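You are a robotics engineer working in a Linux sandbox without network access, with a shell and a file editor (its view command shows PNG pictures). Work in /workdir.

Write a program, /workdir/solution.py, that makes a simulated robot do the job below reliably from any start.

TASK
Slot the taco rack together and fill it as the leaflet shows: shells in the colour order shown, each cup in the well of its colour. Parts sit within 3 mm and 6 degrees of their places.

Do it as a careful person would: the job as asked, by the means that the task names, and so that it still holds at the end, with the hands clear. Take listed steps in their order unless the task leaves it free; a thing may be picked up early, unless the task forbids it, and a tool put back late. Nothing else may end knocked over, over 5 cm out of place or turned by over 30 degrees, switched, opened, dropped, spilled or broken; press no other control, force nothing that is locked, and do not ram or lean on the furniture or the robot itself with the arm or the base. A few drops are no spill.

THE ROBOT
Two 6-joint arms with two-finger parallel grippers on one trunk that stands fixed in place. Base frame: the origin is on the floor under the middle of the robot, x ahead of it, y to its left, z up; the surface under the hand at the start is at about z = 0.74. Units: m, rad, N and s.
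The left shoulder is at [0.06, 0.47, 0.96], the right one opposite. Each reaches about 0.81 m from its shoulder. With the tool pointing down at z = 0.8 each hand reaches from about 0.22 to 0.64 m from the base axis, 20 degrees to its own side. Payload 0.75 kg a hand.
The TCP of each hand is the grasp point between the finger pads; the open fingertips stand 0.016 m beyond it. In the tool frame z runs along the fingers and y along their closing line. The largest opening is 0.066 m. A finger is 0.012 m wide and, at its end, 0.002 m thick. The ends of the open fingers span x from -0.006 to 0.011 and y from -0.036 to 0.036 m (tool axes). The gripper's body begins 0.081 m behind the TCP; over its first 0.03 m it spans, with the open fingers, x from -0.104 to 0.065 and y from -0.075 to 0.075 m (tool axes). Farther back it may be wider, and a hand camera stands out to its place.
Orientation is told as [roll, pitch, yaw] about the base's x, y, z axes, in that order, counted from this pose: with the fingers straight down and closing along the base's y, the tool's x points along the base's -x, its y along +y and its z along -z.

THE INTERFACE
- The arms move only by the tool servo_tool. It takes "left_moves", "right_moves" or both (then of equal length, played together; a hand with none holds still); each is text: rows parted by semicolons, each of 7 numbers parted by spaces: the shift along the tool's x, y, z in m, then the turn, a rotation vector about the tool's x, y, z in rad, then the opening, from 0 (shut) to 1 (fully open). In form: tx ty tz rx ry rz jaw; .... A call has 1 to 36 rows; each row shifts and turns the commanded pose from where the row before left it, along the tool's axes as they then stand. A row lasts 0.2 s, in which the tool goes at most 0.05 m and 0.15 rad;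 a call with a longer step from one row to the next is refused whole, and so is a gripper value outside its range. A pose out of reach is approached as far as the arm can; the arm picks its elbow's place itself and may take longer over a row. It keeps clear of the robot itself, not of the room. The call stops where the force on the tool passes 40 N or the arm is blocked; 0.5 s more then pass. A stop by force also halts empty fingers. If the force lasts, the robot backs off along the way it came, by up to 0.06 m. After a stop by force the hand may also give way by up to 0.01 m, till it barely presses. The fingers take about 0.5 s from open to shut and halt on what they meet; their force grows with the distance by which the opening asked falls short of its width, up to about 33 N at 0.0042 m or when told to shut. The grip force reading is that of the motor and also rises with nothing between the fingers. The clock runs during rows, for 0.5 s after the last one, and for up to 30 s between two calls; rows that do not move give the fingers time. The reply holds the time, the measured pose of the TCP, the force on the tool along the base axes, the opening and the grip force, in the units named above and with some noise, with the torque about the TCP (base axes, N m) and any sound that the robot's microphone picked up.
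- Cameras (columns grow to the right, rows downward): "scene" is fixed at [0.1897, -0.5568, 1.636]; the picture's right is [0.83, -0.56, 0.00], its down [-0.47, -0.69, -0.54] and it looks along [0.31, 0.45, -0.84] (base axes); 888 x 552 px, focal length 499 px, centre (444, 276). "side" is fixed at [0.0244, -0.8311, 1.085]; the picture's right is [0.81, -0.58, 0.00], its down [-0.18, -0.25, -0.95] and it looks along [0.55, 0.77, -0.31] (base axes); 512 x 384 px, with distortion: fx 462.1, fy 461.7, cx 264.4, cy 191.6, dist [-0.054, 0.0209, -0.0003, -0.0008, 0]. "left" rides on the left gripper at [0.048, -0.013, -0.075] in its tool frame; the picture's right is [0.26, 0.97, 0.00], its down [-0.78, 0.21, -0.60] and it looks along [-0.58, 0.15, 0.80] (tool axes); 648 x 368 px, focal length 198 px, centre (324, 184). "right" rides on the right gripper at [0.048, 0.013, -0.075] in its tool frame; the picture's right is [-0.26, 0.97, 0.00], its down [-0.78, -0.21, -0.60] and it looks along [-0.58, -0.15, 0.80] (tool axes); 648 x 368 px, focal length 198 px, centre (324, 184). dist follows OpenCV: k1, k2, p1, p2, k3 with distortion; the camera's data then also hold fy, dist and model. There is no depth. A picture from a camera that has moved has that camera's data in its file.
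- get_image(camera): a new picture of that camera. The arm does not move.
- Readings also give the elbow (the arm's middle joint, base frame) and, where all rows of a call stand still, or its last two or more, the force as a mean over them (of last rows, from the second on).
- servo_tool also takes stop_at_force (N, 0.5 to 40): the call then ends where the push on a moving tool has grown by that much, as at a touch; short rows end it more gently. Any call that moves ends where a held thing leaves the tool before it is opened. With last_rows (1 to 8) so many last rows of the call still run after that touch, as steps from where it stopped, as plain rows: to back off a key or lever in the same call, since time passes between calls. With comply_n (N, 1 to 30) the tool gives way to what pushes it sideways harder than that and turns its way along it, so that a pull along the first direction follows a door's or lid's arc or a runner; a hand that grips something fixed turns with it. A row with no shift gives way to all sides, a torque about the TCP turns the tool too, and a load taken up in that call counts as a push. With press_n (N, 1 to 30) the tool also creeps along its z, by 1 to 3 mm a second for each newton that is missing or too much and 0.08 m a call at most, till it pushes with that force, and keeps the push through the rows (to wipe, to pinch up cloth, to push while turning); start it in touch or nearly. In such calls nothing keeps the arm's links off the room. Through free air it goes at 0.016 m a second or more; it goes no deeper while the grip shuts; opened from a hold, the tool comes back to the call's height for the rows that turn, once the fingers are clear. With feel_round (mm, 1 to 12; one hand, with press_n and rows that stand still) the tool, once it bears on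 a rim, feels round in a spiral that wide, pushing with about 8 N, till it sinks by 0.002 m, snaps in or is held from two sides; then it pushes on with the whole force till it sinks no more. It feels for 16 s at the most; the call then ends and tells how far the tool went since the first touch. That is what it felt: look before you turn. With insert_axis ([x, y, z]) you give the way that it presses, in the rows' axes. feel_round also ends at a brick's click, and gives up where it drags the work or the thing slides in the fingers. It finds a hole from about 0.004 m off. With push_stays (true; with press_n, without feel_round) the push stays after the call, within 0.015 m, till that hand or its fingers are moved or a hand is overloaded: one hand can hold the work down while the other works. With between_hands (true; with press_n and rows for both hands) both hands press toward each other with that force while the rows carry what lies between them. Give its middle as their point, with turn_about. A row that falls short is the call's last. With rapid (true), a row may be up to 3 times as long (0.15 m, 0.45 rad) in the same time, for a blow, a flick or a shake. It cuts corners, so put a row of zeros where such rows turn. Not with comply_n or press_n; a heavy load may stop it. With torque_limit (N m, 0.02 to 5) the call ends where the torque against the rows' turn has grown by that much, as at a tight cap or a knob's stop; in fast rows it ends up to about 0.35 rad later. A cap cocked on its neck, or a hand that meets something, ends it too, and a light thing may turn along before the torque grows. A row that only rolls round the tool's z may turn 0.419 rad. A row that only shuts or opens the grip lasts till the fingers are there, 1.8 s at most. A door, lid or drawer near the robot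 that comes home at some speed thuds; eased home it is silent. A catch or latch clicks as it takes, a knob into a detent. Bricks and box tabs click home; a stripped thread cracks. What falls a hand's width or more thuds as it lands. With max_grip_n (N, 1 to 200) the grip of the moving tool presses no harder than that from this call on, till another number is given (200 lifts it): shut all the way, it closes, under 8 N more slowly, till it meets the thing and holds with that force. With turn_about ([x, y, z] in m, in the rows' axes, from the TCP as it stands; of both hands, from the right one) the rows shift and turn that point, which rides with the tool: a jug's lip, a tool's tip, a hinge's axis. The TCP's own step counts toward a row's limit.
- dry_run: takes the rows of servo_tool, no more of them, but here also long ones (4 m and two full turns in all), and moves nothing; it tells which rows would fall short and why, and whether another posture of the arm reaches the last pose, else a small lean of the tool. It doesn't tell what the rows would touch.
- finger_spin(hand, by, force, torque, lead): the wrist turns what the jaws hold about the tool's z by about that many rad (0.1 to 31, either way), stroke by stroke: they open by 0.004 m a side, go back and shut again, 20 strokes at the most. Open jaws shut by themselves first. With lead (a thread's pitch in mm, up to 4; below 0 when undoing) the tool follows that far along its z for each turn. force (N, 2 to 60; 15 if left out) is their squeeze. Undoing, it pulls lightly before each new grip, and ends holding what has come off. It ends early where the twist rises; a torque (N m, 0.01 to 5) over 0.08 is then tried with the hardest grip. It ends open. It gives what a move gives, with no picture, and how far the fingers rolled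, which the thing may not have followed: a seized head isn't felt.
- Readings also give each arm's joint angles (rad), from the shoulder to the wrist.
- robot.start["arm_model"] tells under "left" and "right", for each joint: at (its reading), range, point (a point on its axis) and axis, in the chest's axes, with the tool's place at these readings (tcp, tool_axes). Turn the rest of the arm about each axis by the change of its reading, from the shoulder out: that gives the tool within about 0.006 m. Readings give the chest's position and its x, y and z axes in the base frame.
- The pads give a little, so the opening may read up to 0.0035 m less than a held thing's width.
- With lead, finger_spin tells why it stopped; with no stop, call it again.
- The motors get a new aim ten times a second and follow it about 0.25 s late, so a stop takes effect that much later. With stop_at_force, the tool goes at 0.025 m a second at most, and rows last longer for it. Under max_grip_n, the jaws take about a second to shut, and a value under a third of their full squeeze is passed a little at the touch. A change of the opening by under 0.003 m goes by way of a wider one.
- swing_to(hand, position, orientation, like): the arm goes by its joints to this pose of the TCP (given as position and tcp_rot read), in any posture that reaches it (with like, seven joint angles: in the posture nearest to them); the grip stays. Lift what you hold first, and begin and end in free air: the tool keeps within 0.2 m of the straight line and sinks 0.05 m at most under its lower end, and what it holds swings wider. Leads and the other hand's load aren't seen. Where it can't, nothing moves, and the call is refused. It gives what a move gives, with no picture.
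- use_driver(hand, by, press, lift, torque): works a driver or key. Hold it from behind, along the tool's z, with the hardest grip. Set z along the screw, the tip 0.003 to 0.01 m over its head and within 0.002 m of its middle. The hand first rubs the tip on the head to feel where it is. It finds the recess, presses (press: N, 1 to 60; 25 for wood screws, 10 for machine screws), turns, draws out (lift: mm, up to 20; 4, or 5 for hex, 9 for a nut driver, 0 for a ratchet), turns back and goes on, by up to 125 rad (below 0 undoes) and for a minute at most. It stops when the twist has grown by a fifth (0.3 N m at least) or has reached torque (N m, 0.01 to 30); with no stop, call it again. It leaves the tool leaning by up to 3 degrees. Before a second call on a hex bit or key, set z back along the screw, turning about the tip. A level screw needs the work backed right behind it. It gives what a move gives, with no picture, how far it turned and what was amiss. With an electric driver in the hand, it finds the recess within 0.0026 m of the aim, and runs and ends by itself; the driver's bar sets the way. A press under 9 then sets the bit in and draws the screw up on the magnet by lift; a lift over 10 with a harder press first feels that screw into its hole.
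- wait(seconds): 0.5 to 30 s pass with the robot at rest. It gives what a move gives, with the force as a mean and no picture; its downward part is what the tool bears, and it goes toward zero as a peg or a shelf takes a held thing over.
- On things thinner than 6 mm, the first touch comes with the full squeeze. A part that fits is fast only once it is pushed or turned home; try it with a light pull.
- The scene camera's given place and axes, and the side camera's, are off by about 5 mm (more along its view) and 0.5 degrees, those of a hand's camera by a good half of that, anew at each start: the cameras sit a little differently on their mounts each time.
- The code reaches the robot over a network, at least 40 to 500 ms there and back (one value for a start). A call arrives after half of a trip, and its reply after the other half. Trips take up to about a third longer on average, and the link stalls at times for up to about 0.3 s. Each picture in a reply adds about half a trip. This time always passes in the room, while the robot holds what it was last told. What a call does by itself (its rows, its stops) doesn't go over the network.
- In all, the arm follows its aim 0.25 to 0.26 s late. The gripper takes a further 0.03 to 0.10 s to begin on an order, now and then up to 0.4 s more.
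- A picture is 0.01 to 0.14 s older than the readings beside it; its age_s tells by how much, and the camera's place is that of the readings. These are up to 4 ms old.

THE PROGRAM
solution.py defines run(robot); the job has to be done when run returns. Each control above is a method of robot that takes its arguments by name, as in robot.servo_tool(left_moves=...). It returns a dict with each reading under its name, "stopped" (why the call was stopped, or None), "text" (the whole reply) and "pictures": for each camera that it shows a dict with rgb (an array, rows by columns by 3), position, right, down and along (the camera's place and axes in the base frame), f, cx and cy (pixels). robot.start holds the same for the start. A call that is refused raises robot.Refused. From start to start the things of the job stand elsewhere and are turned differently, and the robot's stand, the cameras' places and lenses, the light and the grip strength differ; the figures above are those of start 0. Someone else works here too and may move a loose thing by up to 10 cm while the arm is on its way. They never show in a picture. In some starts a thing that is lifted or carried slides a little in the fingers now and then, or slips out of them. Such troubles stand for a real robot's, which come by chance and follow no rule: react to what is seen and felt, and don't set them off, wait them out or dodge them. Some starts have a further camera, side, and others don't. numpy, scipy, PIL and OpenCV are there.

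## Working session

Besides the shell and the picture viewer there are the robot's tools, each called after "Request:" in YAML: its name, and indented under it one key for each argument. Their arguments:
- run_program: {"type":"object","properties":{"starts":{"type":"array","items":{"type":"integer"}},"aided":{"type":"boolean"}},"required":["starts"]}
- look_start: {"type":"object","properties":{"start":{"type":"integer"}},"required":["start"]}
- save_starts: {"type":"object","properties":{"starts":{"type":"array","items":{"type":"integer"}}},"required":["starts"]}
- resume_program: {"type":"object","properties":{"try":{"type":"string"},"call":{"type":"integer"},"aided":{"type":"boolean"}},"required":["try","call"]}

Start 0 reads:
clock: 0.0
left_position: [0.3351, 0.11, 1.0092]
left_tcp_rot: [0.014, 0.011, -0.002]
left_force: [0.1, 0.4, -1.1]
left_ft_torque: [0.03, -0.03, 0.03]
left_width: 0.0661
left_finger_force: 0.2
left_joint angles: [0.918, 0.342, 0.0, 1.274, 0.0, 1.543, 0.915]
left_elbow: [0.1551, 0.345, 1.2232]
right_position: [0.4063, -0.2253, 1.0132]
right_tcp_rot: [-0.009, 0.015, 0.004]
right_force: [0.2, -0.5, 0.3]
right_ft_torque: [0.01, -0.02, 0.0]
right_width: 0.0661
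right_finger_force: 0.1
right_joint angles: [0.614, 0.237, 0.0, 1.415, 0.003, 1.506, 0.609]
right_elbow: [0.1651, -0.396, 1.238]
chest position: [-0.0001, 0.0, 0.9598]
chest axes: [[1.0, 0.0, 0.0], [0.0, 1.0, 0.0], [0.0, 0.0, 1.0]]
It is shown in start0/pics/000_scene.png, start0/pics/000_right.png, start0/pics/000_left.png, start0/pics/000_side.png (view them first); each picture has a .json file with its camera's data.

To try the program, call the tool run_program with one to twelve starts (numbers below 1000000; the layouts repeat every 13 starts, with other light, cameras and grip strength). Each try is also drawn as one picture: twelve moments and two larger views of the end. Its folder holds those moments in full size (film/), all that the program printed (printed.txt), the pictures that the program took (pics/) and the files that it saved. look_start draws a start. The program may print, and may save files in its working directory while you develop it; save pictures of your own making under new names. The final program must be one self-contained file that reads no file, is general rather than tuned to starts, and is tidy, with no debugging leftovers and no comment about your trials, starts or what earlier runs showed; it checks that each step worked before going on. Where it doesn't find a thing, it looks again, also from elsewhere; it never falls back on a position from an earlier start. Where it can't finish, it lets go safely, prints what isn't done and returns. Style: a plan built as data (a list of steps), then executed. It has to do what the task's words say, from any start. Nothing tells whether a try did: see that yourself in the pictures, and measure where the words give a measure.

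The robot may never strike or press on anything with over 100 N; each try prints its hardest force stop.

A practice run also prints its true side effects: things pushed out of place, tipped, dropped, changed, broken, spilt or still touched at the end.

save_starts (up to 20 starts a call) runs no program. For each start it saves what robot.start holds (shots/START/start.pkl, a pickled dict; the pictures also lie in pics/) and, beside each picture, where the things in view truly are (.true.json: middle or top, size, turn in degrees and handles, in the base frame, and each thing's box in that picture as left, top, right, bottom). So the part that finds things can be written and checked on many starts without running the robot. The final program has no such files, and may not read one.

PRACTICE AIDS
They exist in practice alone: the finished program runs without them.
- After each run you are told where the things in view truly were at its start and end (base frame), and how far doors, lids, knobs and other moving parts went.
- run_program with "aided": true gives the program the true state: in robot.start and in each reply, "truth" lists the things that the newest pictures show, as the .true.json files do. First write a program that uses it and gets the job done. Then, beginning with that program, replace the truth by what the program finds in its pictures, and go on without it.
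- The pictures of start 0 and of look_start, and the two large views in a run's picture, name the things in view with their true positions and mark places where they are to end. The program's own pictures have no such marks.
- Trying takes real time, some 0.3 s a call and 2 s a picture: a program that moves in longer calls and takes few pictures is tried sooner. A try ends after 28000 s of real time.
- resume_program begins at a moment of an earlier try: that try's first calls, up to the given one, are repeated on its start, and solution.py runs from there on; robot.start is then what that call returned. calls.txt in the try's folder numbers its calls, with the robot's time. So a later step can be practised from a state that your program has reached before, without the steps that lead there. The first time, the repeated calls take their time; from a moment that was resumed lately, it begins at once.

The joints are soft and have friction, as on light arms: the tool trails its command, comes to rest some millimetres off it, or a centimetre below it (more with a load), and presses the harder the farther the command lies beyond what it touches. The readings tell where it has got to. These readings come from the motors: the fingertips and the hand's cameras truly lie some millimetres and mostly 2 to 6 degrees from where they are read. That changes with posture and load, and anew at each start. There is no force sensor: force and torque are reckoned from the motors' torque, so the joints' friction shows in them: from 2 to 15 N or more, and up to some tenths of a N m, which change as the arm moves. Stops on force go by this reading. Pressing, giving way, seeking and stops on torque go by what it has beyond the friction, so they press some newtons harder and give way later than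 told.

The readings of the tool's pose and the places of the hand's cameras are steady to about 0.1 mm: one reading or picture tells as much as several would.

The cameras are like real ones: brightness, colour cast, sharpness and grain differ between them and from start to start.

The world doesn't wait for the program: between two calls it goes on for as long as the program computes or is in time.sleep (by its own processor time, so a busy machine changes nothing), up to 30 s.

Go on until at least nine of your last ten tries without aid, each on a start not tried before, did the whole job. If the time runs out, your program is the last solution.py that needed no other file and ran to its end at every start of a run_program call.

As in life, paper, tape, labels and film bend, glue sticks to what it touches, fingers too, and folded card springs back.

```bash
cd /workdir; ls -laR . | head -50; nproc; python3 -c "import sys, numpy, scipy, cv2, PIL; print(sys.version, numpy.__version__, scipy.__version__, cv2.__version__)"
```

```text
.:
total 16
drwxr-xr-x  4 agent agent 4096 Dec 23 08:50 .
drwxr-xr-x 22 root  root  4096 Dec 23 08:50 ..
drwxr-xr-x  2 agent agent 4096 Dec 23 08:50 pics
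drwxr-xr-x  3 agent agent 4096 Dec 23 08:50 start0

./pics:
total 8
drwxr-xr-x 2 agent agent 4096 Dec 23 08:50 .
drwxr-xr-x 4 agent agent 4096 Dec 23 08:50 ..

./start0:
total 12
drwxr-xr-x 3 agent agent 4096 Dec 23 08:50 .
drwxr-xr-x 4 agent agent 4096 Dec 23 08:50 ..
drwxr-xr-x 2 agent agent 4096 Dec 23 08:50 pics

./start0/pics:
total 1744
drwxr-xr-x 2 agent agent   4096 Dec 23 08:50 .
drwxr-xr-x 3 agent agent   4096 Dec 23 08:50 ..
-rw-r--r-- 1 agent agent    196 Jan  1  1970 000_left.json
-rw-r--r-- 1 agent agent 381882 Jan  1  1970 000_left.png
-rw-r--r-- 1 agent agent    198 Jan  1  1970 000_right.json
-rw-r--r-- 1 agent agent 330586 Jan  1  1970 000_right.png
-rw-r--r-- 1 agent agent    196 Jan  1  1970 000_scene.json
-rw-r--r-- 1 agent agent 742181 Jan  1  1970 000_scene.png
-rw-r--r-- 1 agent agent    274 Jan  1  1970 000_side.json
-rw-r--r-- 1 agent agent 296705 Jan  1  1970 000_side.png
2
3.13.15 (main, Aug  5 2026, 12:25:43) [GCC 15.3.0] 2.3.5 1.16.1 4.12.0
```

View /workdir/start0/pics/000_scene.png

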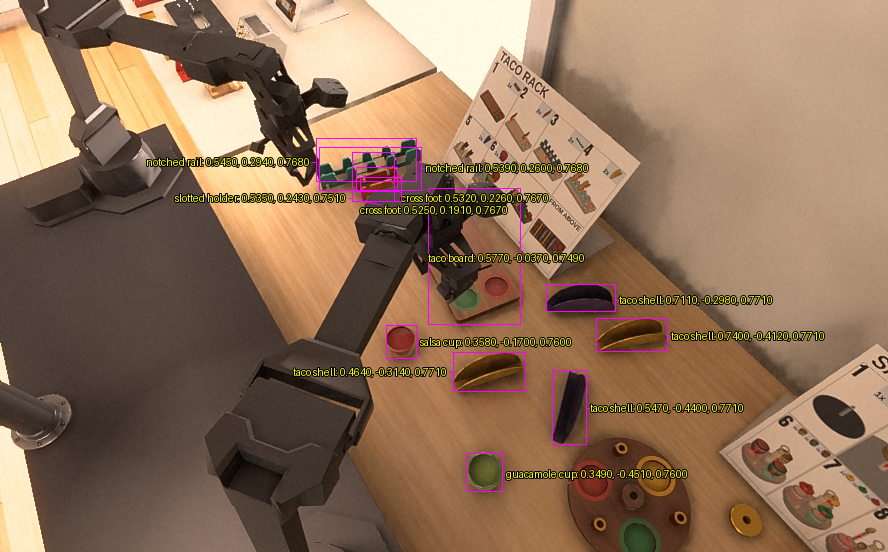

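View /workdir/start0/pics/000_right.png

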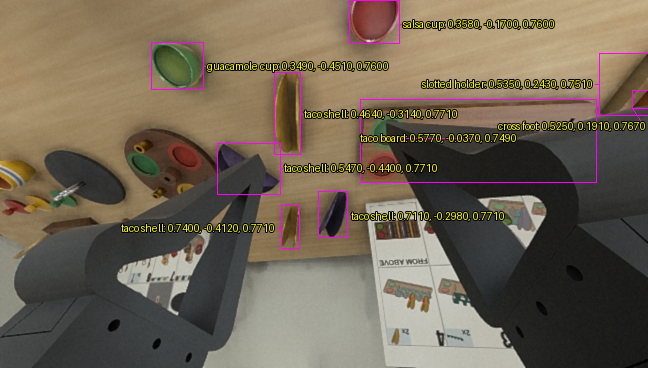

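View /workdir/start0/pics/000_left.png

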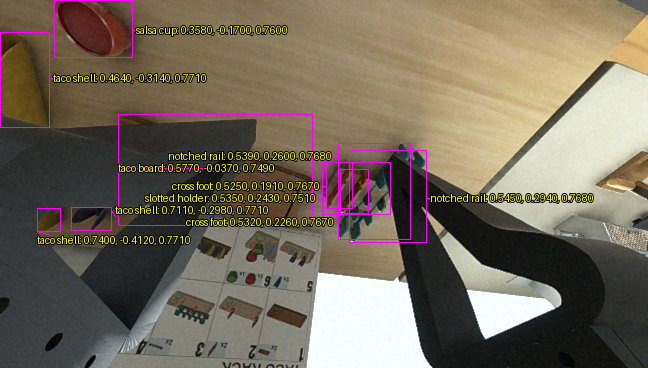

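View /workdir/start0/pics/000_side.png

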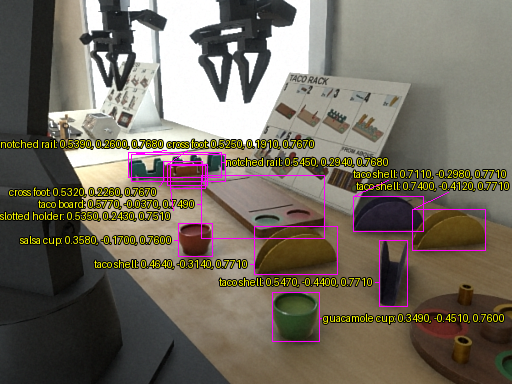

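Request:
save_starts:
  starts: [0,1,2,3,4,5,6,7,8,9,10,11,12]

```text
shots/0: start.pkl, pics/000_scene.true.json, pics/000_right.true.json, pics/000_left.true.json, pics/000_side.true.json
shots/1: start.pkl, pics/000_scene.true.json, pics/000_right.true.json, pics/000_left.true.json, pics/000_side.true.json
shots/2: start.pkl, pics/000_scene.true.json, pics/000_right.true.json, pics/000_left.true.json, pics/000_side.true.json
shots/3: start.pkl, pics/000_scene.true.json, pics/000_right.true.json, pics/000_left.true.json, pics/000_side.true.json
shots/4: start.pkl, pics/000_scene.true.json, pics/000_right.true.json, pics/000_left.true.json, pics/000_side.true.json
shots/5: start.pkl, pics/000_scene.true.json, pics/000_right.true.json, pics/000_left.true.json, pics/000_side.true.json
shots/6: start.pkl, pics/000_scene.true.json, pics/000_right.true.json, pics/000_left.true.json, pics/000_side.true.json
shots/7: start.pkl, pics/000_scene.true.json, pics/000_right.true.json, pics/000_left.true.json, pics/000_side.true.json
shots/8: start.pkl, pics/000_scene.true.json, pics/000_right.true.json, pics/000_left.true.json, pics/000_side.true.json
shots/9: start.pkl, pics/000_scene.true.json, pics/000_right.true.json, pics/000_left.true.json, pics/000_side.true.json
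shots/10: start.pkl, pics/000_scene.true.json, pics/000_right.true.json, pics/000_left.true.json, pics/000_side.true.json
shots/11: start.pkl, pics/000_scene.true.json, pics/000_right.true.json, pics/000_left.true.json, pics/000_side.true.json
shots/12: start.pkl, pics/000_scene.true.json, pics/000_right.true.json, pics/000_left.true.json, pics/000_side.true.json
```

```bash
cd /workdir; for f in start0/pics/*.json; do echo $f; cat $f; echo; done; ls -R shots | head -40
```

```text
start0/pics/000_left.json
{"position": [0.2883, 0.0966, 1.0838], "right": [-0.2539, 0.9671, 0.0169], "down": [0.7821, 0.195, 0.592], "along": [0.5692, 0.1634, -0.8058], "f": 198.4, "cx": 324.0, "cy": 184.0, "age_s": 0.051}
start0/pics/000_right.json
{"position": [0.3582, -0.212, 1.0884], "right": [0.2521, 0.9677, -0.0111], "down": [0.7857, -0.198, 0.5862], "along": [0.565, -0.1564, -0.8101], "f": 198.4, "cx": 324.0, "cy": 184.0, "age_s": 0.021}
start0/pics/000_scene.json
{"position": [0.1897, -0.5568, 1.636], "right": [0.8253, -0.5648, 0.0], "down": [-0.4744, -0.6932, -0.5426], "along": [0.3065, 0.4478, -0.84], "f": 499.2, "cx": 444.0, "cy": 276.0, "age_s": 0.094}
start0/pics/000_side.json
{"position": [0.0244, -0.8311, 1.085], "right": [0.8122, -0.5834, 0.0], "down": [-0.1803, -0.251, -0.951], "along": [0.5549, 0.7724, -0.309], "f": 462.1, "cx": 264.4, "cy": 191.6, "fy": 461.7, "dist": [-0.054, 0.0209, -0.0003, -0.0008, 0], "model": "radial", "age_s": 0.085}
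shots:
0
1
10
11
12
2
3
4
5
6
7
8
9

shots/0:
pics
start.pkl

shots/0/pics:
000_left.json
000_left.png
000_left.true.json
000_right.json
000_right.png
000_right.true.json
000_scene.json
000_scene.png
000_scene.true.json
000_side.json
000_side.png
000_side.true.json

shots/1:
pics
start.pkl

shots/1/pics:
000_left.json
000_left.png
```

```bash
cd /workdir; cat shots/0/pics/000_scene.true.json; echo; python3 -c "
import pickle
d=pickle.load(open('shots/0/start.pkl','rb'))
for k,v in d.items():
    if k=='pictures':
        for c,p in v.items(): print(c,{a:(b if a!='rgb' else b.shape) for a,b in p.items()})
    else: print(k,repr(v))
"
```

```text
{"time_s": 0.0, "things": [{"name": "taco board", "centre": [0.577, -0.037, 0.749], "size": [0.34, 0.146, 0.018], "yaw": -100.0, "tilt": 0, "foot_top_z": [0.74, 0.758], "box": [428, 188, 520, 324]}, {"name": "cross foot", "centre": [0.532, 0.226, 0.767], "size": [0.005, 0.1, 0.042], "yaw": -101.0, "tilt": 0, "foot_top_z": [0.746, 0.788], "box": [356, 167, 397, 191]}, {"name": "notched rail", "centre": [0.545, 0.294, 0.768], "size": [0.254, 0.005, 0.044], "yaw": -11.0, "tilt": 0, "foot_top_z": [0.746, 0.79], "box": [316, 138, 416, 181]}, {"name": "cross foot", "centre": [0.525, 0.191, 0.767], "size": [0.005, 0.1, 0.042], "yaw": -101.0, "tilt": 0, "foot_top_z": [0.746, 0.788], "box": [360, 177, 401, 201]}, {"name": "notched rail", "centre": [0.539, 0.26, 0.768], "size": [0.254, 0.005, 0.044], "yaw": -11.0, "tilt": 0, "foot_top_z": [0.746, 0.79], "box": [319, 147, 421, 190]}, {"name": "taco shell", "centre": [0.74, -0.412, 0.771], "size": [0.036, 0.136, 0.061], "yaw": 66.0, "tilt": 0, "foot_top_z": [0.74, 0.801], "box": [596, 318, 667, 351]}, {"name": "taco shell", "centre": [0.711, -0.298, 0.771], "size": [0.036, 0.136, 0.061], "yaw":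 -123.0, "tilt": 0, "foot_top_z": [0.74, 0.801], "box": [546, 284, 615, 311]}, {"name": "taco shell", "centre": [0.464, -0.314, 0.771], "size": [0.036, 0.136, 0.061], "yaw": 74.0, "tilt": 0, "foot_top_z": [0.74, 0.801], "box": [453, 352, 525, 391]}, {"name": "taco shell", "centre": [0.547, -0.44, 0.771], "size": [0.036, 0.136, 0.061], "yaw": 125.0, "tilt": 0, "foot_top_z": [0.74, 0.801], "box": [552, 370, 586, 444]}, {"name": "guacamole cup", "centre": [0.349, -0.451, 0.76], "size": [0.056, 0.056, 0.04], "yaw": -95.0, "tilt": 0, "foot_top_z": [0.74, 0.78], "box": [467, 453, 502, 491]}, {"name": "salsa cup", "centre": [0.358, -0.17, 0.76], "size": [0.056, 0.056, 0.04], "yaw": -60.0, "tilt": 0, "foot_top_z": [0.74, 0.78], "box": [386, 325, 416, 358]}, {"name": "slotted holder", "centre": [0.535, 0.243, 0.751], "size": [0.137, 0.08, 0.022], "yaw": -101.0, "tilt": 0, "foot_top_z": [0.74, 0.762], "box": [352, 152, 394, 201]}]}
stopped None
text 'clock: 0.0\nleft_position: [0.3351, 0.11, 1.0092]\nleft_tcp_rot: [0.014, 0.011, -0.002]\nleft_force: [0.1, 0.4, -1.1]\nleft_ft_torque: [0.03, -0.03, 0.03]\nleft_width: 0.0661\nleft_finger_force: 0.2\nleft_joint angles: [0.918, 0.342, 0.0, 1.274, 0.0, 1.543, 0.915]\nleft_elbow: [0.1551, 0.345, 1.2232]\nright_position: [0.4063, -0.2253, 1.0132]\nright_tcp_rot: [-0.009, 0.015, 0.004]\nright_force: [0.2, -0.5, 0.3]\nright_ft_torque: [0.01, -0.02, 0.0]\nright_width: 0.0661\nright_finger_force: 0.1\nright_joint angles: [0.614, 0.237, 0.0, 1.415, 0.003, 1.506, 0.609]\nright_elbow: [0.1651, -0.396, 1.238]\nchest position: [-0.0001, 0.0, 0.9598]\nchest axes: [[1.0, 0.0, 0.0], [0.0, 1.0, 0.0], [0.0, 0.0, 1.0]]'
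clock 0.0
left_position [0.3351, 0.11, 1.0092]
left_tcp_rot [0.014, 0.011, -0.002]
left_force [0.1, 0.4, -1.1]
left_ft_torque [0.03, -0.03, 0.03]
left_width 0.0661
left_finger_force 0.2
left_joint angles [0.918, 0.342, 0.0, 1.274, 0.0, 1.543, 0.915]
left_elbow [0.1551, 0.345, 1.2232]
right_position [0.4063, -0.2253, 1.0132]
right_tcp_rot [-0.009, 0.015, 0.004]
right_force [0.2, -0.5, 0.3]
right_ft_torque [0.01, -0.02, 0.0]
right_width 0.0661
right_finger_force 0.1
right_joint angles [0.614, 0.237, 0.0, 1.415, 0.003, 1.506, 0.609]
right_elbow [0.1651, -0.396, 1.238]
chest position [-0.0001, 0.0, 0.9598]
chest axes [[1.0, 0.0, 0.0], [0.0, 1.0, 0.0], [0.0, 0.0, 1.0]]
scene {'position': array([ 0.1897, -0.5568,  1.636 ]), 'right': array([ 0.8253, -0.5648,  0.    ]), 'down': array([-0.4744, -0.6932, -0.5426]), 'along': array([ 0.3065,  0.4478, -0.84  ]), 'f': 499.2, 'cx': 444.0, 'cy': 276.0, 'age_s': 0.094, 'rgb': (552, 888, 3)}
right {'position': array([ 0.3582, -0.212 ,  1.0884]), 'right': array([ 0.2521,  0.9677, -0.0111]), 'down': array([ 0.7857, -0.198 ,  0.5862]), 'along': array([ 0.565 , -0.1564, -0.8101]), 'f': 198.4, 'cx': 324.0, 'cy': 184.0, 'age_s': 0.021, 'rgb': (368, 648, 3)}
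left {'position': array([0.2883, 0.0966, 1.0838]), 'right': array([-0.2539,  0.9671,  0.0169]), 'down': array([0.7821, 0.195 , 0.592 ]), 'along': array([ 0.5692,  0.1634, -0.8058]), 'f': 198.4, 'cx': 324.0, 'cy': 184.0, 'age_s': 0.051, 'rgb': (368, 648, 3)}
side {'position': array([ 0.0244, -0.8311,  1.085 ]), 'right': array([ 0.8122, -0.5834,  0.    ]), 'down': array([-0.1803, -0.251 , -0.951 ]), 'along': array([ 0.5549,  0.7724, -0.309 ]), 'f': 462.1, 'cx': 264.4, 'cy': 191.6, 'fy': 461.7, 'dist': array([-0.054 ,  0.0209, -0.0003, -0.0008,  0.    ]), 'model': 'radial', 'age_s': 0.085, 'rgb': (384, 512, 3)}
arm_model {'left': {'at': [0.91804, 0.34261, 0.0, 1.27392, 0.0, 1.5427, 0.9149], 'range': [[-3.05433, 3.05433], [-1.81514, 1.22173], [0.0, 0.0], [0.03491, 3.10669], [-3.05433, 3.05433], [-1.8326, 2.19911], [-3.05433, 3.05433]], 'point': [[0.06, 0.47, -0.048], [0.06, 0.47, 0.0], [0.06, 0.47, 0.0], [0.1553, 0.3454, 0.2625], [0.2766, 0.1867, 0.2534], [0.3373, 0.1073, 0.2488], [0.3362, 0.1088, 0.1441]], 'axis': [[0.0, 0.0, -1.0], [0.7944, 0.6074, 0.0], [0.0, 0.0, 0.0], [0.7944, 0.6074, 0.0], [-0.6067, 0.7936, 0.0458], [0.7944, 0.6074, -0.0001], [0.0109, -0.0141, 0.9998]], 'slides': [False, False, False, False, False, False, False], 'tcp': [0.3352, 0.1101, 0.0491], 'tool_axes': [[-0.9999, 0.0023, 0.0101], [0.0024, 0.9999, 0.014], [-0.0101, 0.0141, -0.9999]]}, 'right': {'at': [0.61401, 0.23806, 0.0, 1.41494, 0.00279, 1.50692, 0.60877], 'range': [[-3.05433, 3.05433], [-1.81514, 1.22173], [0.0, 0.0], [0.03491, 3.10669], [-3.05433, 3.05433], [-1.8326, 2.19911], [-3.05433, 3.05433]], 'point': [[0.06, -0.47, -0.0481], [0.06, -0.47, 0.0], [0.06, -0.47, 0.0], [0.1651, -0.3959, 0.2775], [0.328, -0.2811, 0.2611], [0.4095, -0.2237, 0.2529], [0.4078, -0.2245, 0.1482]], 'axis': [[0.0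, 0.0, 1.0], [-0.5761, 0.8174, 0.0], [0.0, 0.0, 0.0], [-0.5761, 0.8174, 0.0], [0.8146, 0.5742, -0.082], [-0.5759, 0.8175, 0.0027], [-0.0164, -0.0082, -0.9998]], 'slides': [False, False, False, False, False, False, False], 'tcp': [0.4063, -0.2253, 0.0532], 'tool_axes': [[-0.9999, -0.0041, 0.0156], [-0.0042, 1.0, -0.0081], [-0.0156, -0.0082, -0.9998]]}}
```

View /workdir/shots/0/pics/000_scene.png

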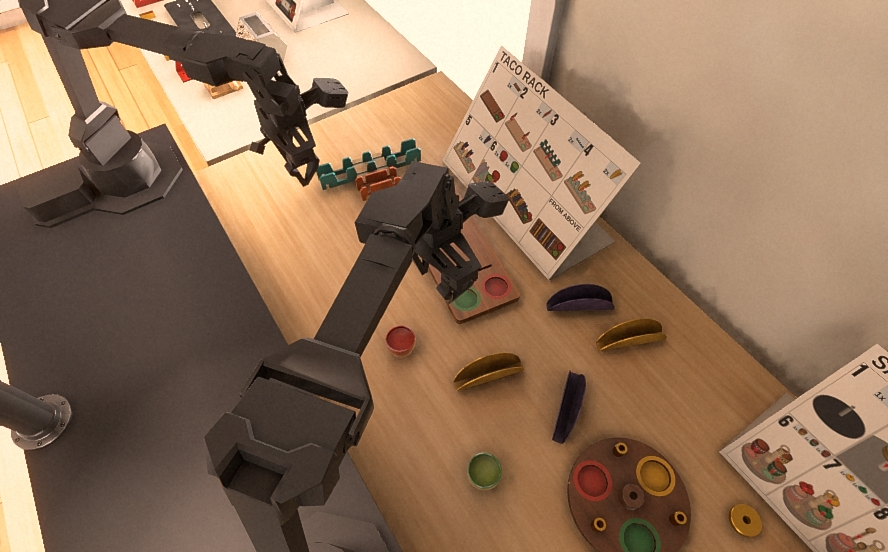

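```bash
cd /workdir; mkdir -p dev/v; cat > dev/mont.py <<'E'
import sys,cv2,numpy as np
def mont(files,out,cols=2,scale=1.0,crop=None,label=True):
    ims=[]
    for f in files:
        im=cv2.imread(f) if isinstance(f,str) else f
        if crop: im=im[crop[1]:crop[3],crop[0]:crop[2]]
        im=cv2.resize(im,None,fx=scale,fy=scale,interpolation=cv2.INTER_CUBIC if scale>1 else cv2.INTER_AREA)
        if label and isinstance(f,str): cv2.putText(im,f[-30:],(3,14),0,0.45,(0,255,255),1)
        ims.append(im)
    h=max(i.shape[0] for i in ims);w=max(i.shape[1] for i in ims)
    rows=(len(ims)+cols-1)//cols
    M=np.zeros((rows*h,cols*w,3),np.uint8)
    for k,i in enumerate(ims):
        M[k//cols*h:k//cols*h+i.shape[0],k%cols*w:k%cols*w+i.shape[1]]=i
    cv2.imwrite(out,M)
if __name__=='__main__':
    mont(sys.argv[4:],sys.argv[1],int(sys.argv[2]),float(sys.argv[3]))
E
python3 dev/mont.py dev/v/a.png 2 1 shots/{1,2,3,4,5,6}/pics/000_scene.png; python3 dev/mont.py dev/v/b.png 2 1 shots/{7,8,9,10,11,12}/pics/000_scene.png
python3 - <<'E'
import json,pickle,glob
for s in range(13):
    T={}
    for f in glob.glob(f'shots/{s}/pics/*.true.json'):
        for t in json.load(open(f))['things']:
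            T[(t['name'],tuple(t['centre']))]=t
    d=pickle.load(open(f'shots/{s}/start.pkl','rb'))
    print('--',s,d['left_position'],d['right_position'],d['chest position'],d['scene']['position'],d['scene']['f'],d['left']['f'],d['right']['f'],'side' in d)
    for k in sorted(T): print('  ',k[0],k[1],T[k]['size'],T[k]['yaw'],T[k]['foot_top_z'])
E
```

```text
Traceback (most recent call last):
  File "<stdin>", line 8, in <module>
KeyError: 'scene'
```

View /workdir/dev/v/a.png

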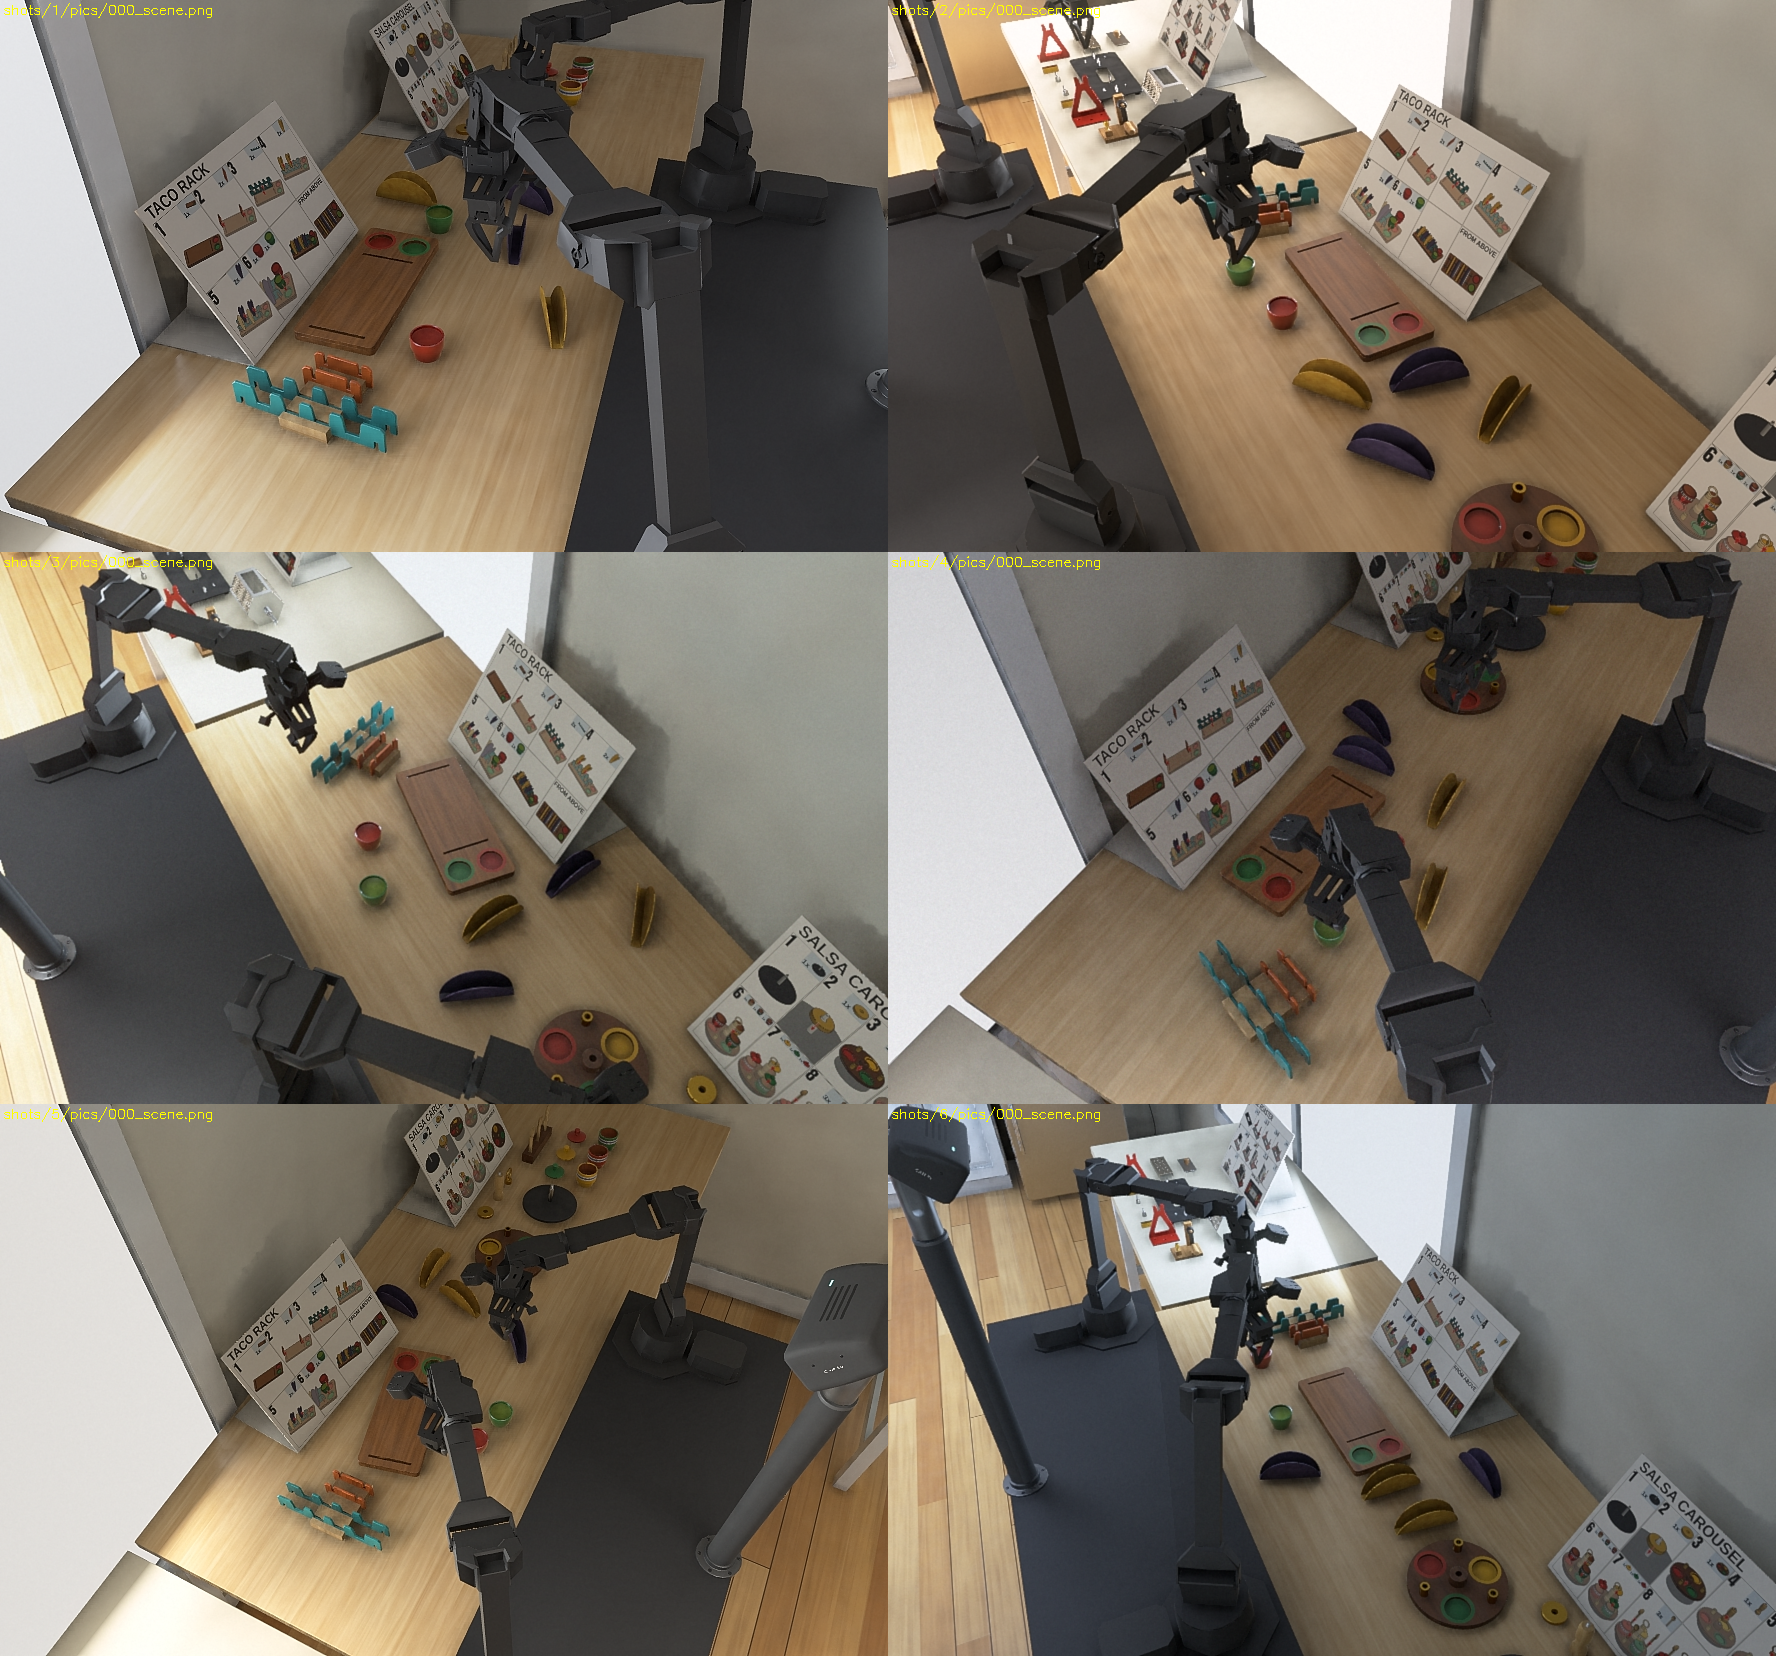

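View /workdir/dev/v/b.png

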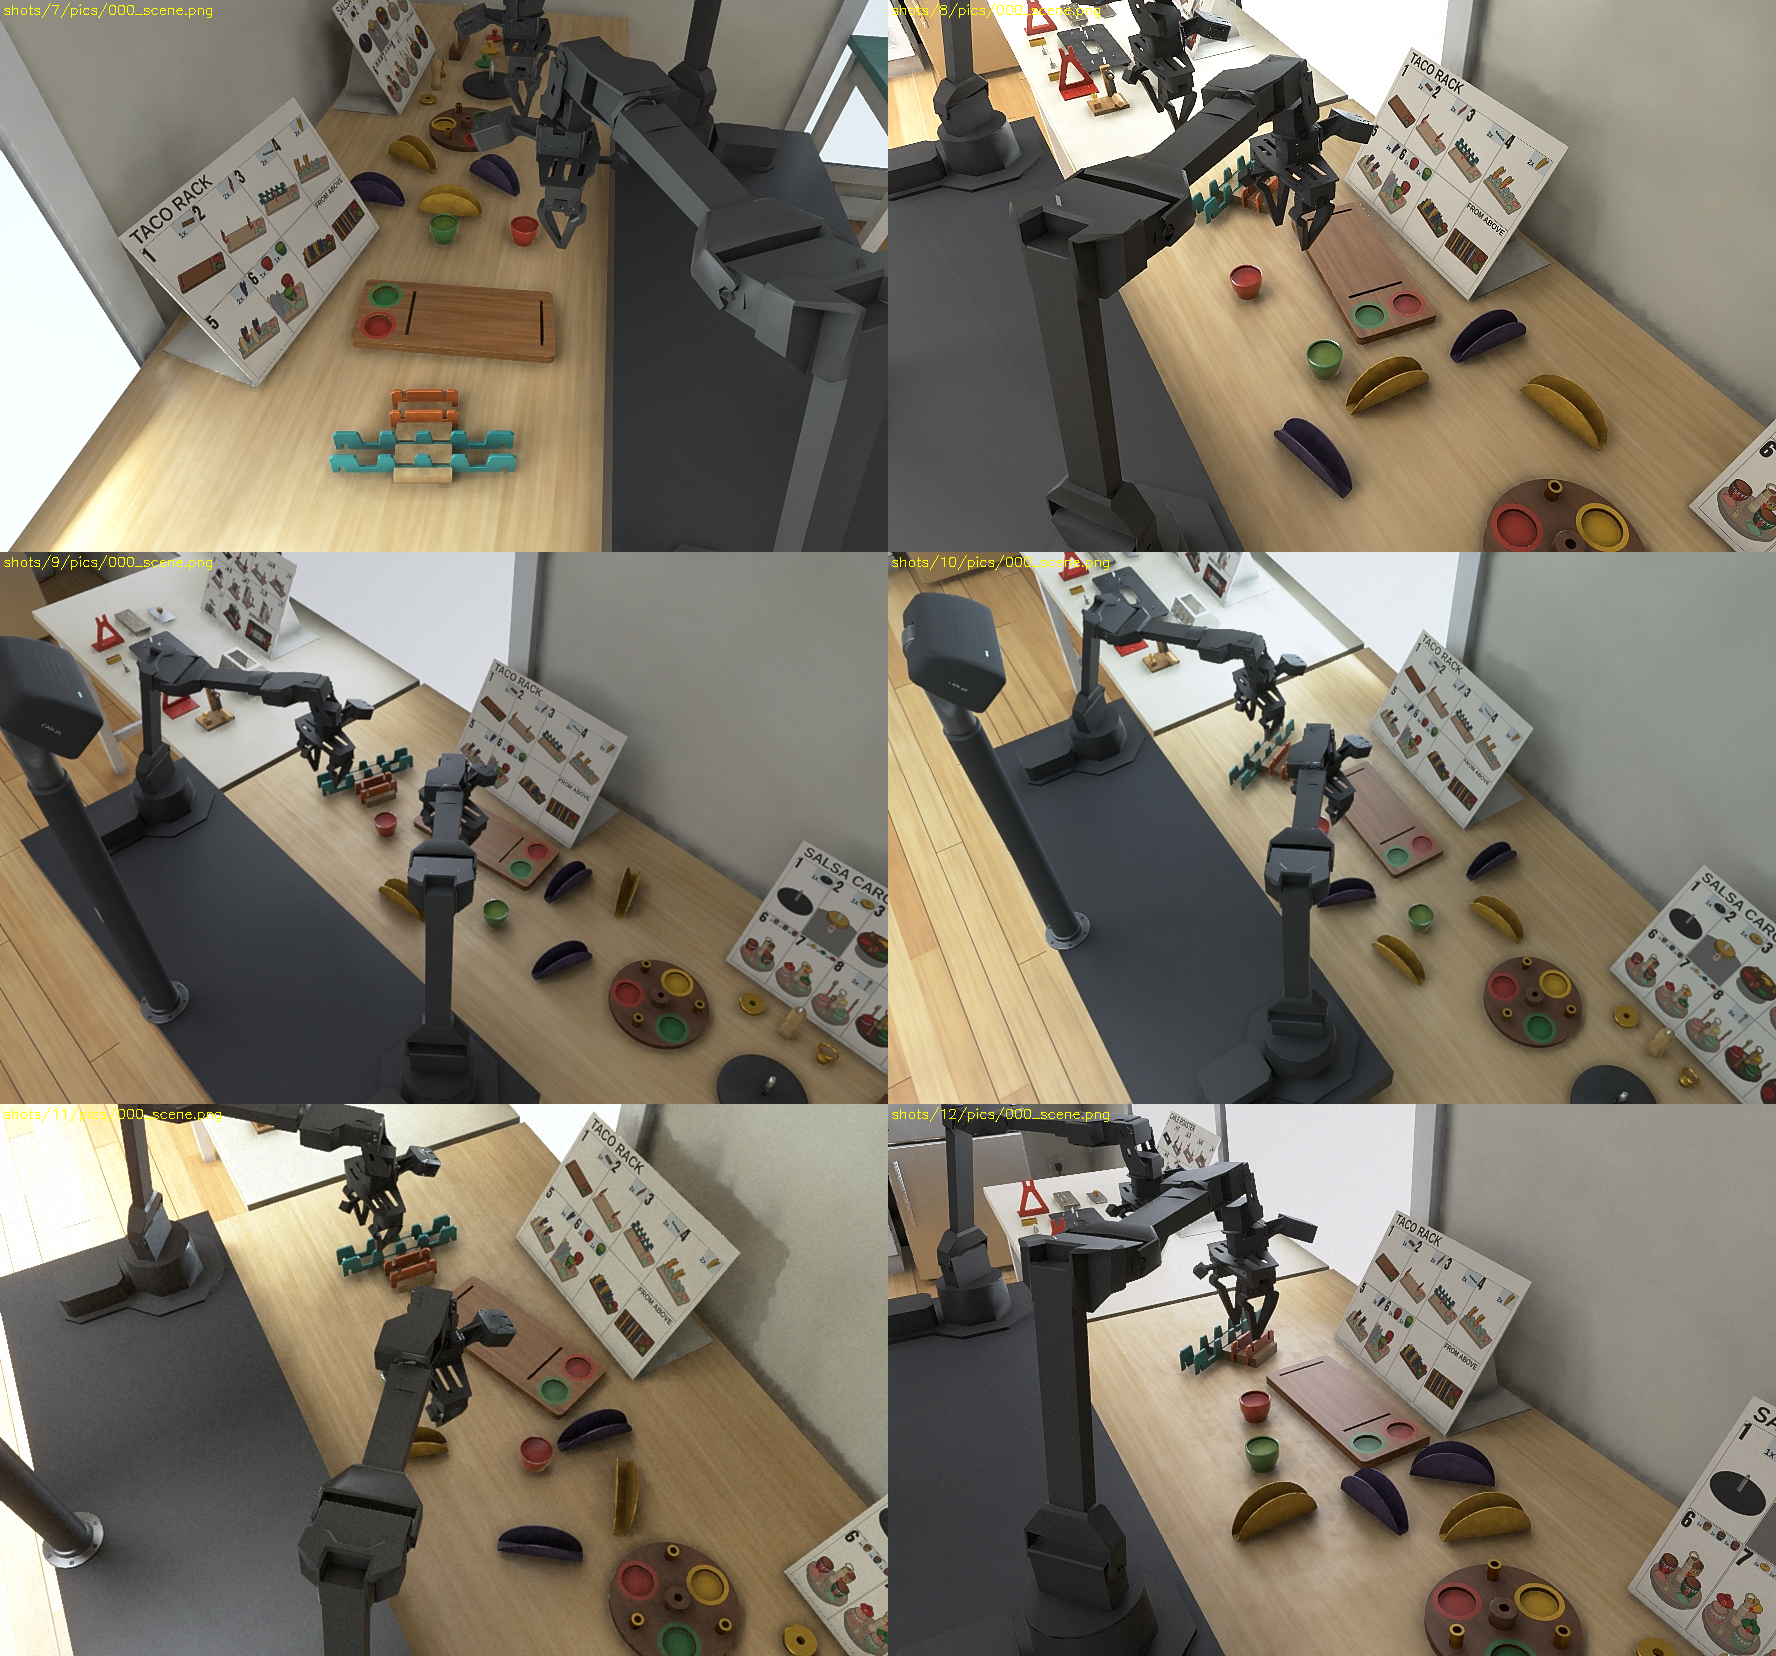

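```bash
cd /workdir; python3 - <<'E'
import json,pickle,glob
for s in range(13):
    T={}
    for f in glob.glob(f'shots/{s}/pics/*.true.json'):
        for t in json.load(open(f))['things']:
            T[(t['name'],tuple(t['centre']))]=t
    d=pickle.load(open(f'shots/{s}/start.pkl','rb'))
    P=d['pictures']
    print('--',s,d['left_position'],d['right_position'],d['chest position'],P['scene']['position'],P['scene']['f'],P['left']['f'],P['right']['f'],'side' in P, [k for k in P['scene'] if k in('dist','fy')], [k for k in P['left'] if k in('dist','fy')], d['arm_model']['left']['point'][0],d['arm_model']['right']['point'][0])
    print('   ','; '.join(f"{k[0].split()[-1] if 'cup' not in k[0] else k[0][:5]} {k[1][0]} {k[1][1]} {T[k]['yaw']:.0f}" for k in sorted(T)))
    print('   ',sorted(set((k[0],tuple(T[k]['size']),tuple(T[k]['foot_top_z'])) for k in T)) if s<2 else '', T[[k for k in T if k[0]=='taco board'][0]]['foot_top_z'])
E
python3 - <<'E'
import cv2,numpy as np
im=cv2.imread('/workdir/shots/8/pics/000_scene.png')
src=np.float32([[524,47],[680,141],[582,299],[457,182]])
W,H=1200,840
M=cv2.getPerspectiveTransform(src,np.float32([[0,0],[W,0],[W,H],[0,H]]))
cv2.imwrite('/workdir/dev/v/a.png',cv2.warpPerspective(im,M,(W,H),flags=cv2.INTER_CUBIC))
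E
```

```text
-- 0 [0.3351, 0.11, 1.0092] [0.4063, -0.2253, 1.0132] [-0.0001, 0.0, 0.9598] [ 0.1897 -0.5568  1.636 ] 499.2 198.4 198.4 True [] [] [0.06, 0.47, -0.048] [0.06, -0.47, -0.0481]
    foot 0.525 0.191 -101; foot 0.532 0.226 -101; guaca 0.349 -0.451 -95; rail 0.539 0.26 -11; rail 0.545 0.294 -11; salsa 0.358 -0.17 -60; holder 0.535 0.243 -101; board 0.577 -0.037 -100; shell 0.464 -0.314 74; shell 0.547 -0.44 125; shell 0.711 -0.298 -123; shell 0.74 -0.412 66
    [('cross foot', (0.005, 0.1, 0.042), (0.746, 0.788)), ('guacamole cup', (0.056, 0.056, 0.04), (0.74, 0.78)), ('notched rail', (0.254, 0.005, 0.044), (0.746, 0.79)), ('salsa cup', (0.056, 0.056, 0.04), (0.74, 0.78)), ('slotted holder', (0.137, 0.08, 0.022), (0.74, 0.762)), ('taco board', (0.34, 0.146, 0.018), (0.74, 0.758)), ('taco shell', (0.036, 0.136, 0.061), (0.74, 0.801))] [0.74, 0.758]
-- 1 [0.3398, 0.0942, 1.0364] [0.3634, -0.2047, 1.006] [0.0002, 0.0001, 0.96] [0.1394 0.9059 1.5842] 758.3 198.4 198.4 True [] [] [0.06, 0.47, -0.0481] [0.06, -0.47, -0.048]
    foot 0.568 0.128 -95; foot 0.571 0.163 -95; guaca 0.572 -0.34 -62; rail 0.574 0.198 -5; rail 0.577 0.233 -5; salsa 0.467 0.027 -112; holder 0.572 0.181 -95; board 0.622 -0.109 -90; shell 0.292 -0.117 -160; shell 0.41 -0.331 -169; shell 0.433 -0.491 -112; shell 0.678 -0.427 87
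    [('cross foot', (0.005, 0.1, 0.042), (0.746, 0.788)), ('guacamole cup', (0.056, 0.056, 0.04), (0.74, 0.78)), ('notched rail', (0.254, 0.005, 0.044), (0.746, 0.79)), ('salsa cup', (0.056, 0.056, 0.04), (0.74, 0.78)), ('slotted holder', (0.137, 0.08, 0.022), (0.74, 0.762)), ('taco board', (0.34, 0.146, 0.018), (0.74, 0.758)), ('taco shell', (0.036, 0.136, 0.061), (0.74, 0.801))] [0.74, 0.758]
-- 2 [0.3563, 0.679, 1.027] [0.348, -0.2307, 1.0589] [0.0001, 0.0, 0.9599] [ 0.0859 -1.0458  1.6833] 758.3 198.4 198.4 True [] [] [0.06, 0.47, -0.048] [0.06, -0.47, -0.0481]
    crank 0.43 0.718 -90; holder 0.41 0.745 -90; foot 0.572 0.173 -102; foot 0.58 0.207 -102; guaca 0.46 0.053 -24; drum 0.57 0.807 -90; rail 0.587 0.241 -12; rail 0.595 0.275 -12; upright 0.365 0.857 -90; salsa 0.479 -0.097 -12; board 0.634 -0.09 -91; shell 0.477 -0.293 37; shell 0.492 -0.453 37; shell 0.634 -0.345 -102; shell 0.7 -0.462 -66
     [0.74, 0.758]
-- 3 [0.3335, 0.1146, 1.0037] [0.3099, -0.7328, 1.0348] [-0.0001, 0.0001, 0.9599] [ 0.063  -0.8978  2.028 ] 758.3 198.4 198.4 True [] [] [0.06, 0.47, -0.0481] [0.06, -0.47, -0.048]
    foot 0.505 -0.86 -90; foot 0.534 0.221 -65; foot 0.549 0.189 -65; guaca 0.363 -0.121 -16; rail 0.505 0.284 25; rail 0.519 0.252 25; salsa 0.416 0.005 52; pot 0.445 -1.0 0; holder 0.527 0.237 -65; board 0.593 -0.04 -99; shell 0.428 -0.403 66; shell 0.535 -0.291 -86; shell 0.733 -0.286 -83; shell 0.789 -0.425 135; turntable 0.525 -0.615 -90
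     [0.74, 0.758]
-- 4 [0.3819, 0.1681, 0.9738] [0.4067, -0.2605, 1.0441] [0.0001, 0.0001, 0.9601] [0.1103 0.6512 1.8709] 736.4 198.4 198.4 True [] [] [0.06, 0.47, -0.048] [0.06, -0.47, -0.0481]
    foot 0.446 0.208 -110; foot 0.457 0.241 -110; guaca 0.442 0.106 164; rail 0.469 0.274 -20; rail 0.481 0.307 -20; salsa 0.439 -0.103 -33; holder 0.463 0.258 -110; board 0.594 -0.055 85; shell 0.328 -0.058 -169; shell 0.401 -0.274 -179; shell 0.599 -0.285 -86; shell 0.645 -0.378 -108
     [0.74, 0.758]
-- 5 [0.3406, 0.0884, 1.032] [0.3662, -0.2583, 0.9744] [-0.0001, 0.0002, 0.96] [0.0104 0.7591 2.265 ] 758.3 198.4 198.4 True [] [] [0.06, 0.47, -0.048] [0.06, -0.47, -0.048]
    foot 0.551 0.184 -89; foot 0.552 0.149 -89; guaca 0.332 -0.16 -108; rail 0.55 0.254 1; rail 0.551 0.219 1; salsa 0.353 -0.068 -55; holder 0.551 0.202 -89; board 0.543 -0.087 -77; shell 0.394 -0.393 38; shell 0.578 -0.451 -109; shell 0.688 -0.524 176; shell 0.728 -0.364 -96
     [0.74, 0.758]
-- 6 [0.3507, 0.227, 1.033] [0.2855, -0.0406, 1.0556] [0.0001, -0.0, 0.9601] [-0.0399 -1.2109  2.0165] 758.3 198.4 198.4 True [] [] [0.06, 0.47, -0.048] [0.06, -0.47, -0.0481]
    foot 0.553 0.31 -90; foot 0.553 0.345 -90; guaca 0.365 0.043 114; rail 0.552 0.38 0; rail 0.552 0.415 0; salsa 0.396 0.277 75; holder 0.553 0.362 -90; board 0.527 -0.012 -89; shell 0.326 -0.121 71; shell 0.516 -0.245 -91; shell 0.54 -0.362 83; shell 0.714 -0.289 3
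     [0.74, 0.758]
-- 7 [0.277, 0.0822, 1.0506] [0.3621, -0.2076, 1.0549] [-0.0, 0.0001, 0.96] [0.3038 0.6661 1.5117] 570.6 198.4 198.4 True [] [] [0.06, 0.47, -0.048] [0.06, -0.47, -0.0481]
    foot 0.433 0.231 -78; foot 0.44 0.196 -78; guaca 0.497 -0.199 -17; rail 0.418 0.299 12; rail 0.425 0.265 12; salsa 0.339 -0.226 157; holder 0.429 0.248 -78; board 0.43 0.017 6; shell 0.426 -0.408 -123; shell 0.502 -0.281 92; shell 0.628 -0.449 63; shell 0.673 -0.29 87
     [0.74, 0.758]
-- 8 [0.3402, 0.0931, 1.0424] [0.3851, -0.2222, 1.0195] [-0.0, 0.0001, 0.96] [ 0.1109 -0.8203  1.5459] 642.9 198.4 198.4 True [] [] [0.06, 0.47, -0.0481] [0.06, -0.47, -0.048]
    foot 0.518 0.205 -58; foot 0.536 0.176 -58; guaca 0.415 -0.26 62; rail 0.481 0.265 32; rail 0.499 0.235 32; salsa 0.384 -0.04 123; holder 0.509 0.22 -58; board 0.583 -0.089 -98; shell 0.318 -0.392 15; shell 0.475 -0.349 -93; shell 0.669 -0.351 87; shell 0.671 -0.513 10
     [0.74, 0.758]
-- 9 [0.2748, 0.089, 1.0539] [0.3848, -0.1593, 0.9751] [0.0, 0.0, 0.9597] [-0.3211 -0.9144  2.1013] 758.3 198.4 198.4 True [] [] [0.06, 0.47, -0.048] [0.06, -0.47, -0.048]
    foot 0.494 0.223 -107; foot 0.504 0.257 -107; guaca 0.436 -0.245 70; rail 0.514 0.29 -17; rail 0.524 0.324 -17; salsa 0.435 0.127 74; holder 0.509 0.273 -107; board 0.59 -0.06 -82; shell 0.317 -0.073 7; shell 0.454 -0.424 71; shell 0.626 -0.293 -94; shell 0.702 -0.399 -67
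     [0.74, 0.758]
-- 10 [0.3335, 0.1163, 1.0465] [0.3204, -0.1475, 1.0242] [-0.0, 0.0002, 0.96] [-0.1958 -0.9726  2.1791] 758.3 198.4 198.4 True [] [] [0.06, 0.47, -0.0481] [0.06, -0.47, -0.048]
    foot 0.439 0.242 -63; foot 0.455 0.211 -63; guaca 0.446 -0.34 2; rail 0.407 0.305 27; rail 0.423 0.274 27; salsa 0.395 -0.007 -53; holder 0.431 0.258 -63; board 0.548 -0.047 -92; shell 0.348 -0.198 68; shell 0.349 -0.391 -169; shell 0.589 -0.429 -169; shell 0.684 -0.307 89
     [0.74, 0.758]
-- 11 [0.3973, 0.2323, 0.9954] [0.3331, -0.1158, 1.0118] [-0.0, 0.0, 0.9601] [ 0.0979 -0.6404  1.9021] 758.3 198.4 198.4 True [] [] [0.06, 0.47, -0.048] [0.06, -0.47, -0.0481]
    foot 0.501 0.316 -92; foot 0.502 0.351 -92; guaca 0.365 0.103 -130; rail 0.504 0.386 -2; rail 0.505 0.421 -2; salsa 0.511 -0.152 -11; holder 0.503 0.368 -92; board 0.6 0.082 -70; shell 0.324 -0.04 -106; shell 0.436 -0.298 55; shell 0.605 -0.277 -36; shell 0.63 -0.158 -98
     [0.74, 0.758]
-- 12 [0.3287, 0.1296, 1.0324] [0.3658, -0.1999, 1.0373] [0.0002, 0.0, 0.9599] [ 0.0201 -1.0889  1.5132] 758.3 198.4 198.4 True [] [] [0.06, 0.47, -0.048] [0.06, -0.47, -0.0481]
    foot 0.531 0.207 -57; foot 0.549 0.178 -57; guaca 0.402 -0.155 -116; rail 0.493 0.266 33; rail 0.512 0.237 33; salsa 0.451 -0.018 68; holder 0.521 0.222 -57; board 0.6 -0.078 -86; shell 0.359 -0.293 93; shell 0.502 -0.341 -171; shell 0.62 -0.465 -107; shell 0.655 -0.338 48
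     [0.74, 0.758]
```

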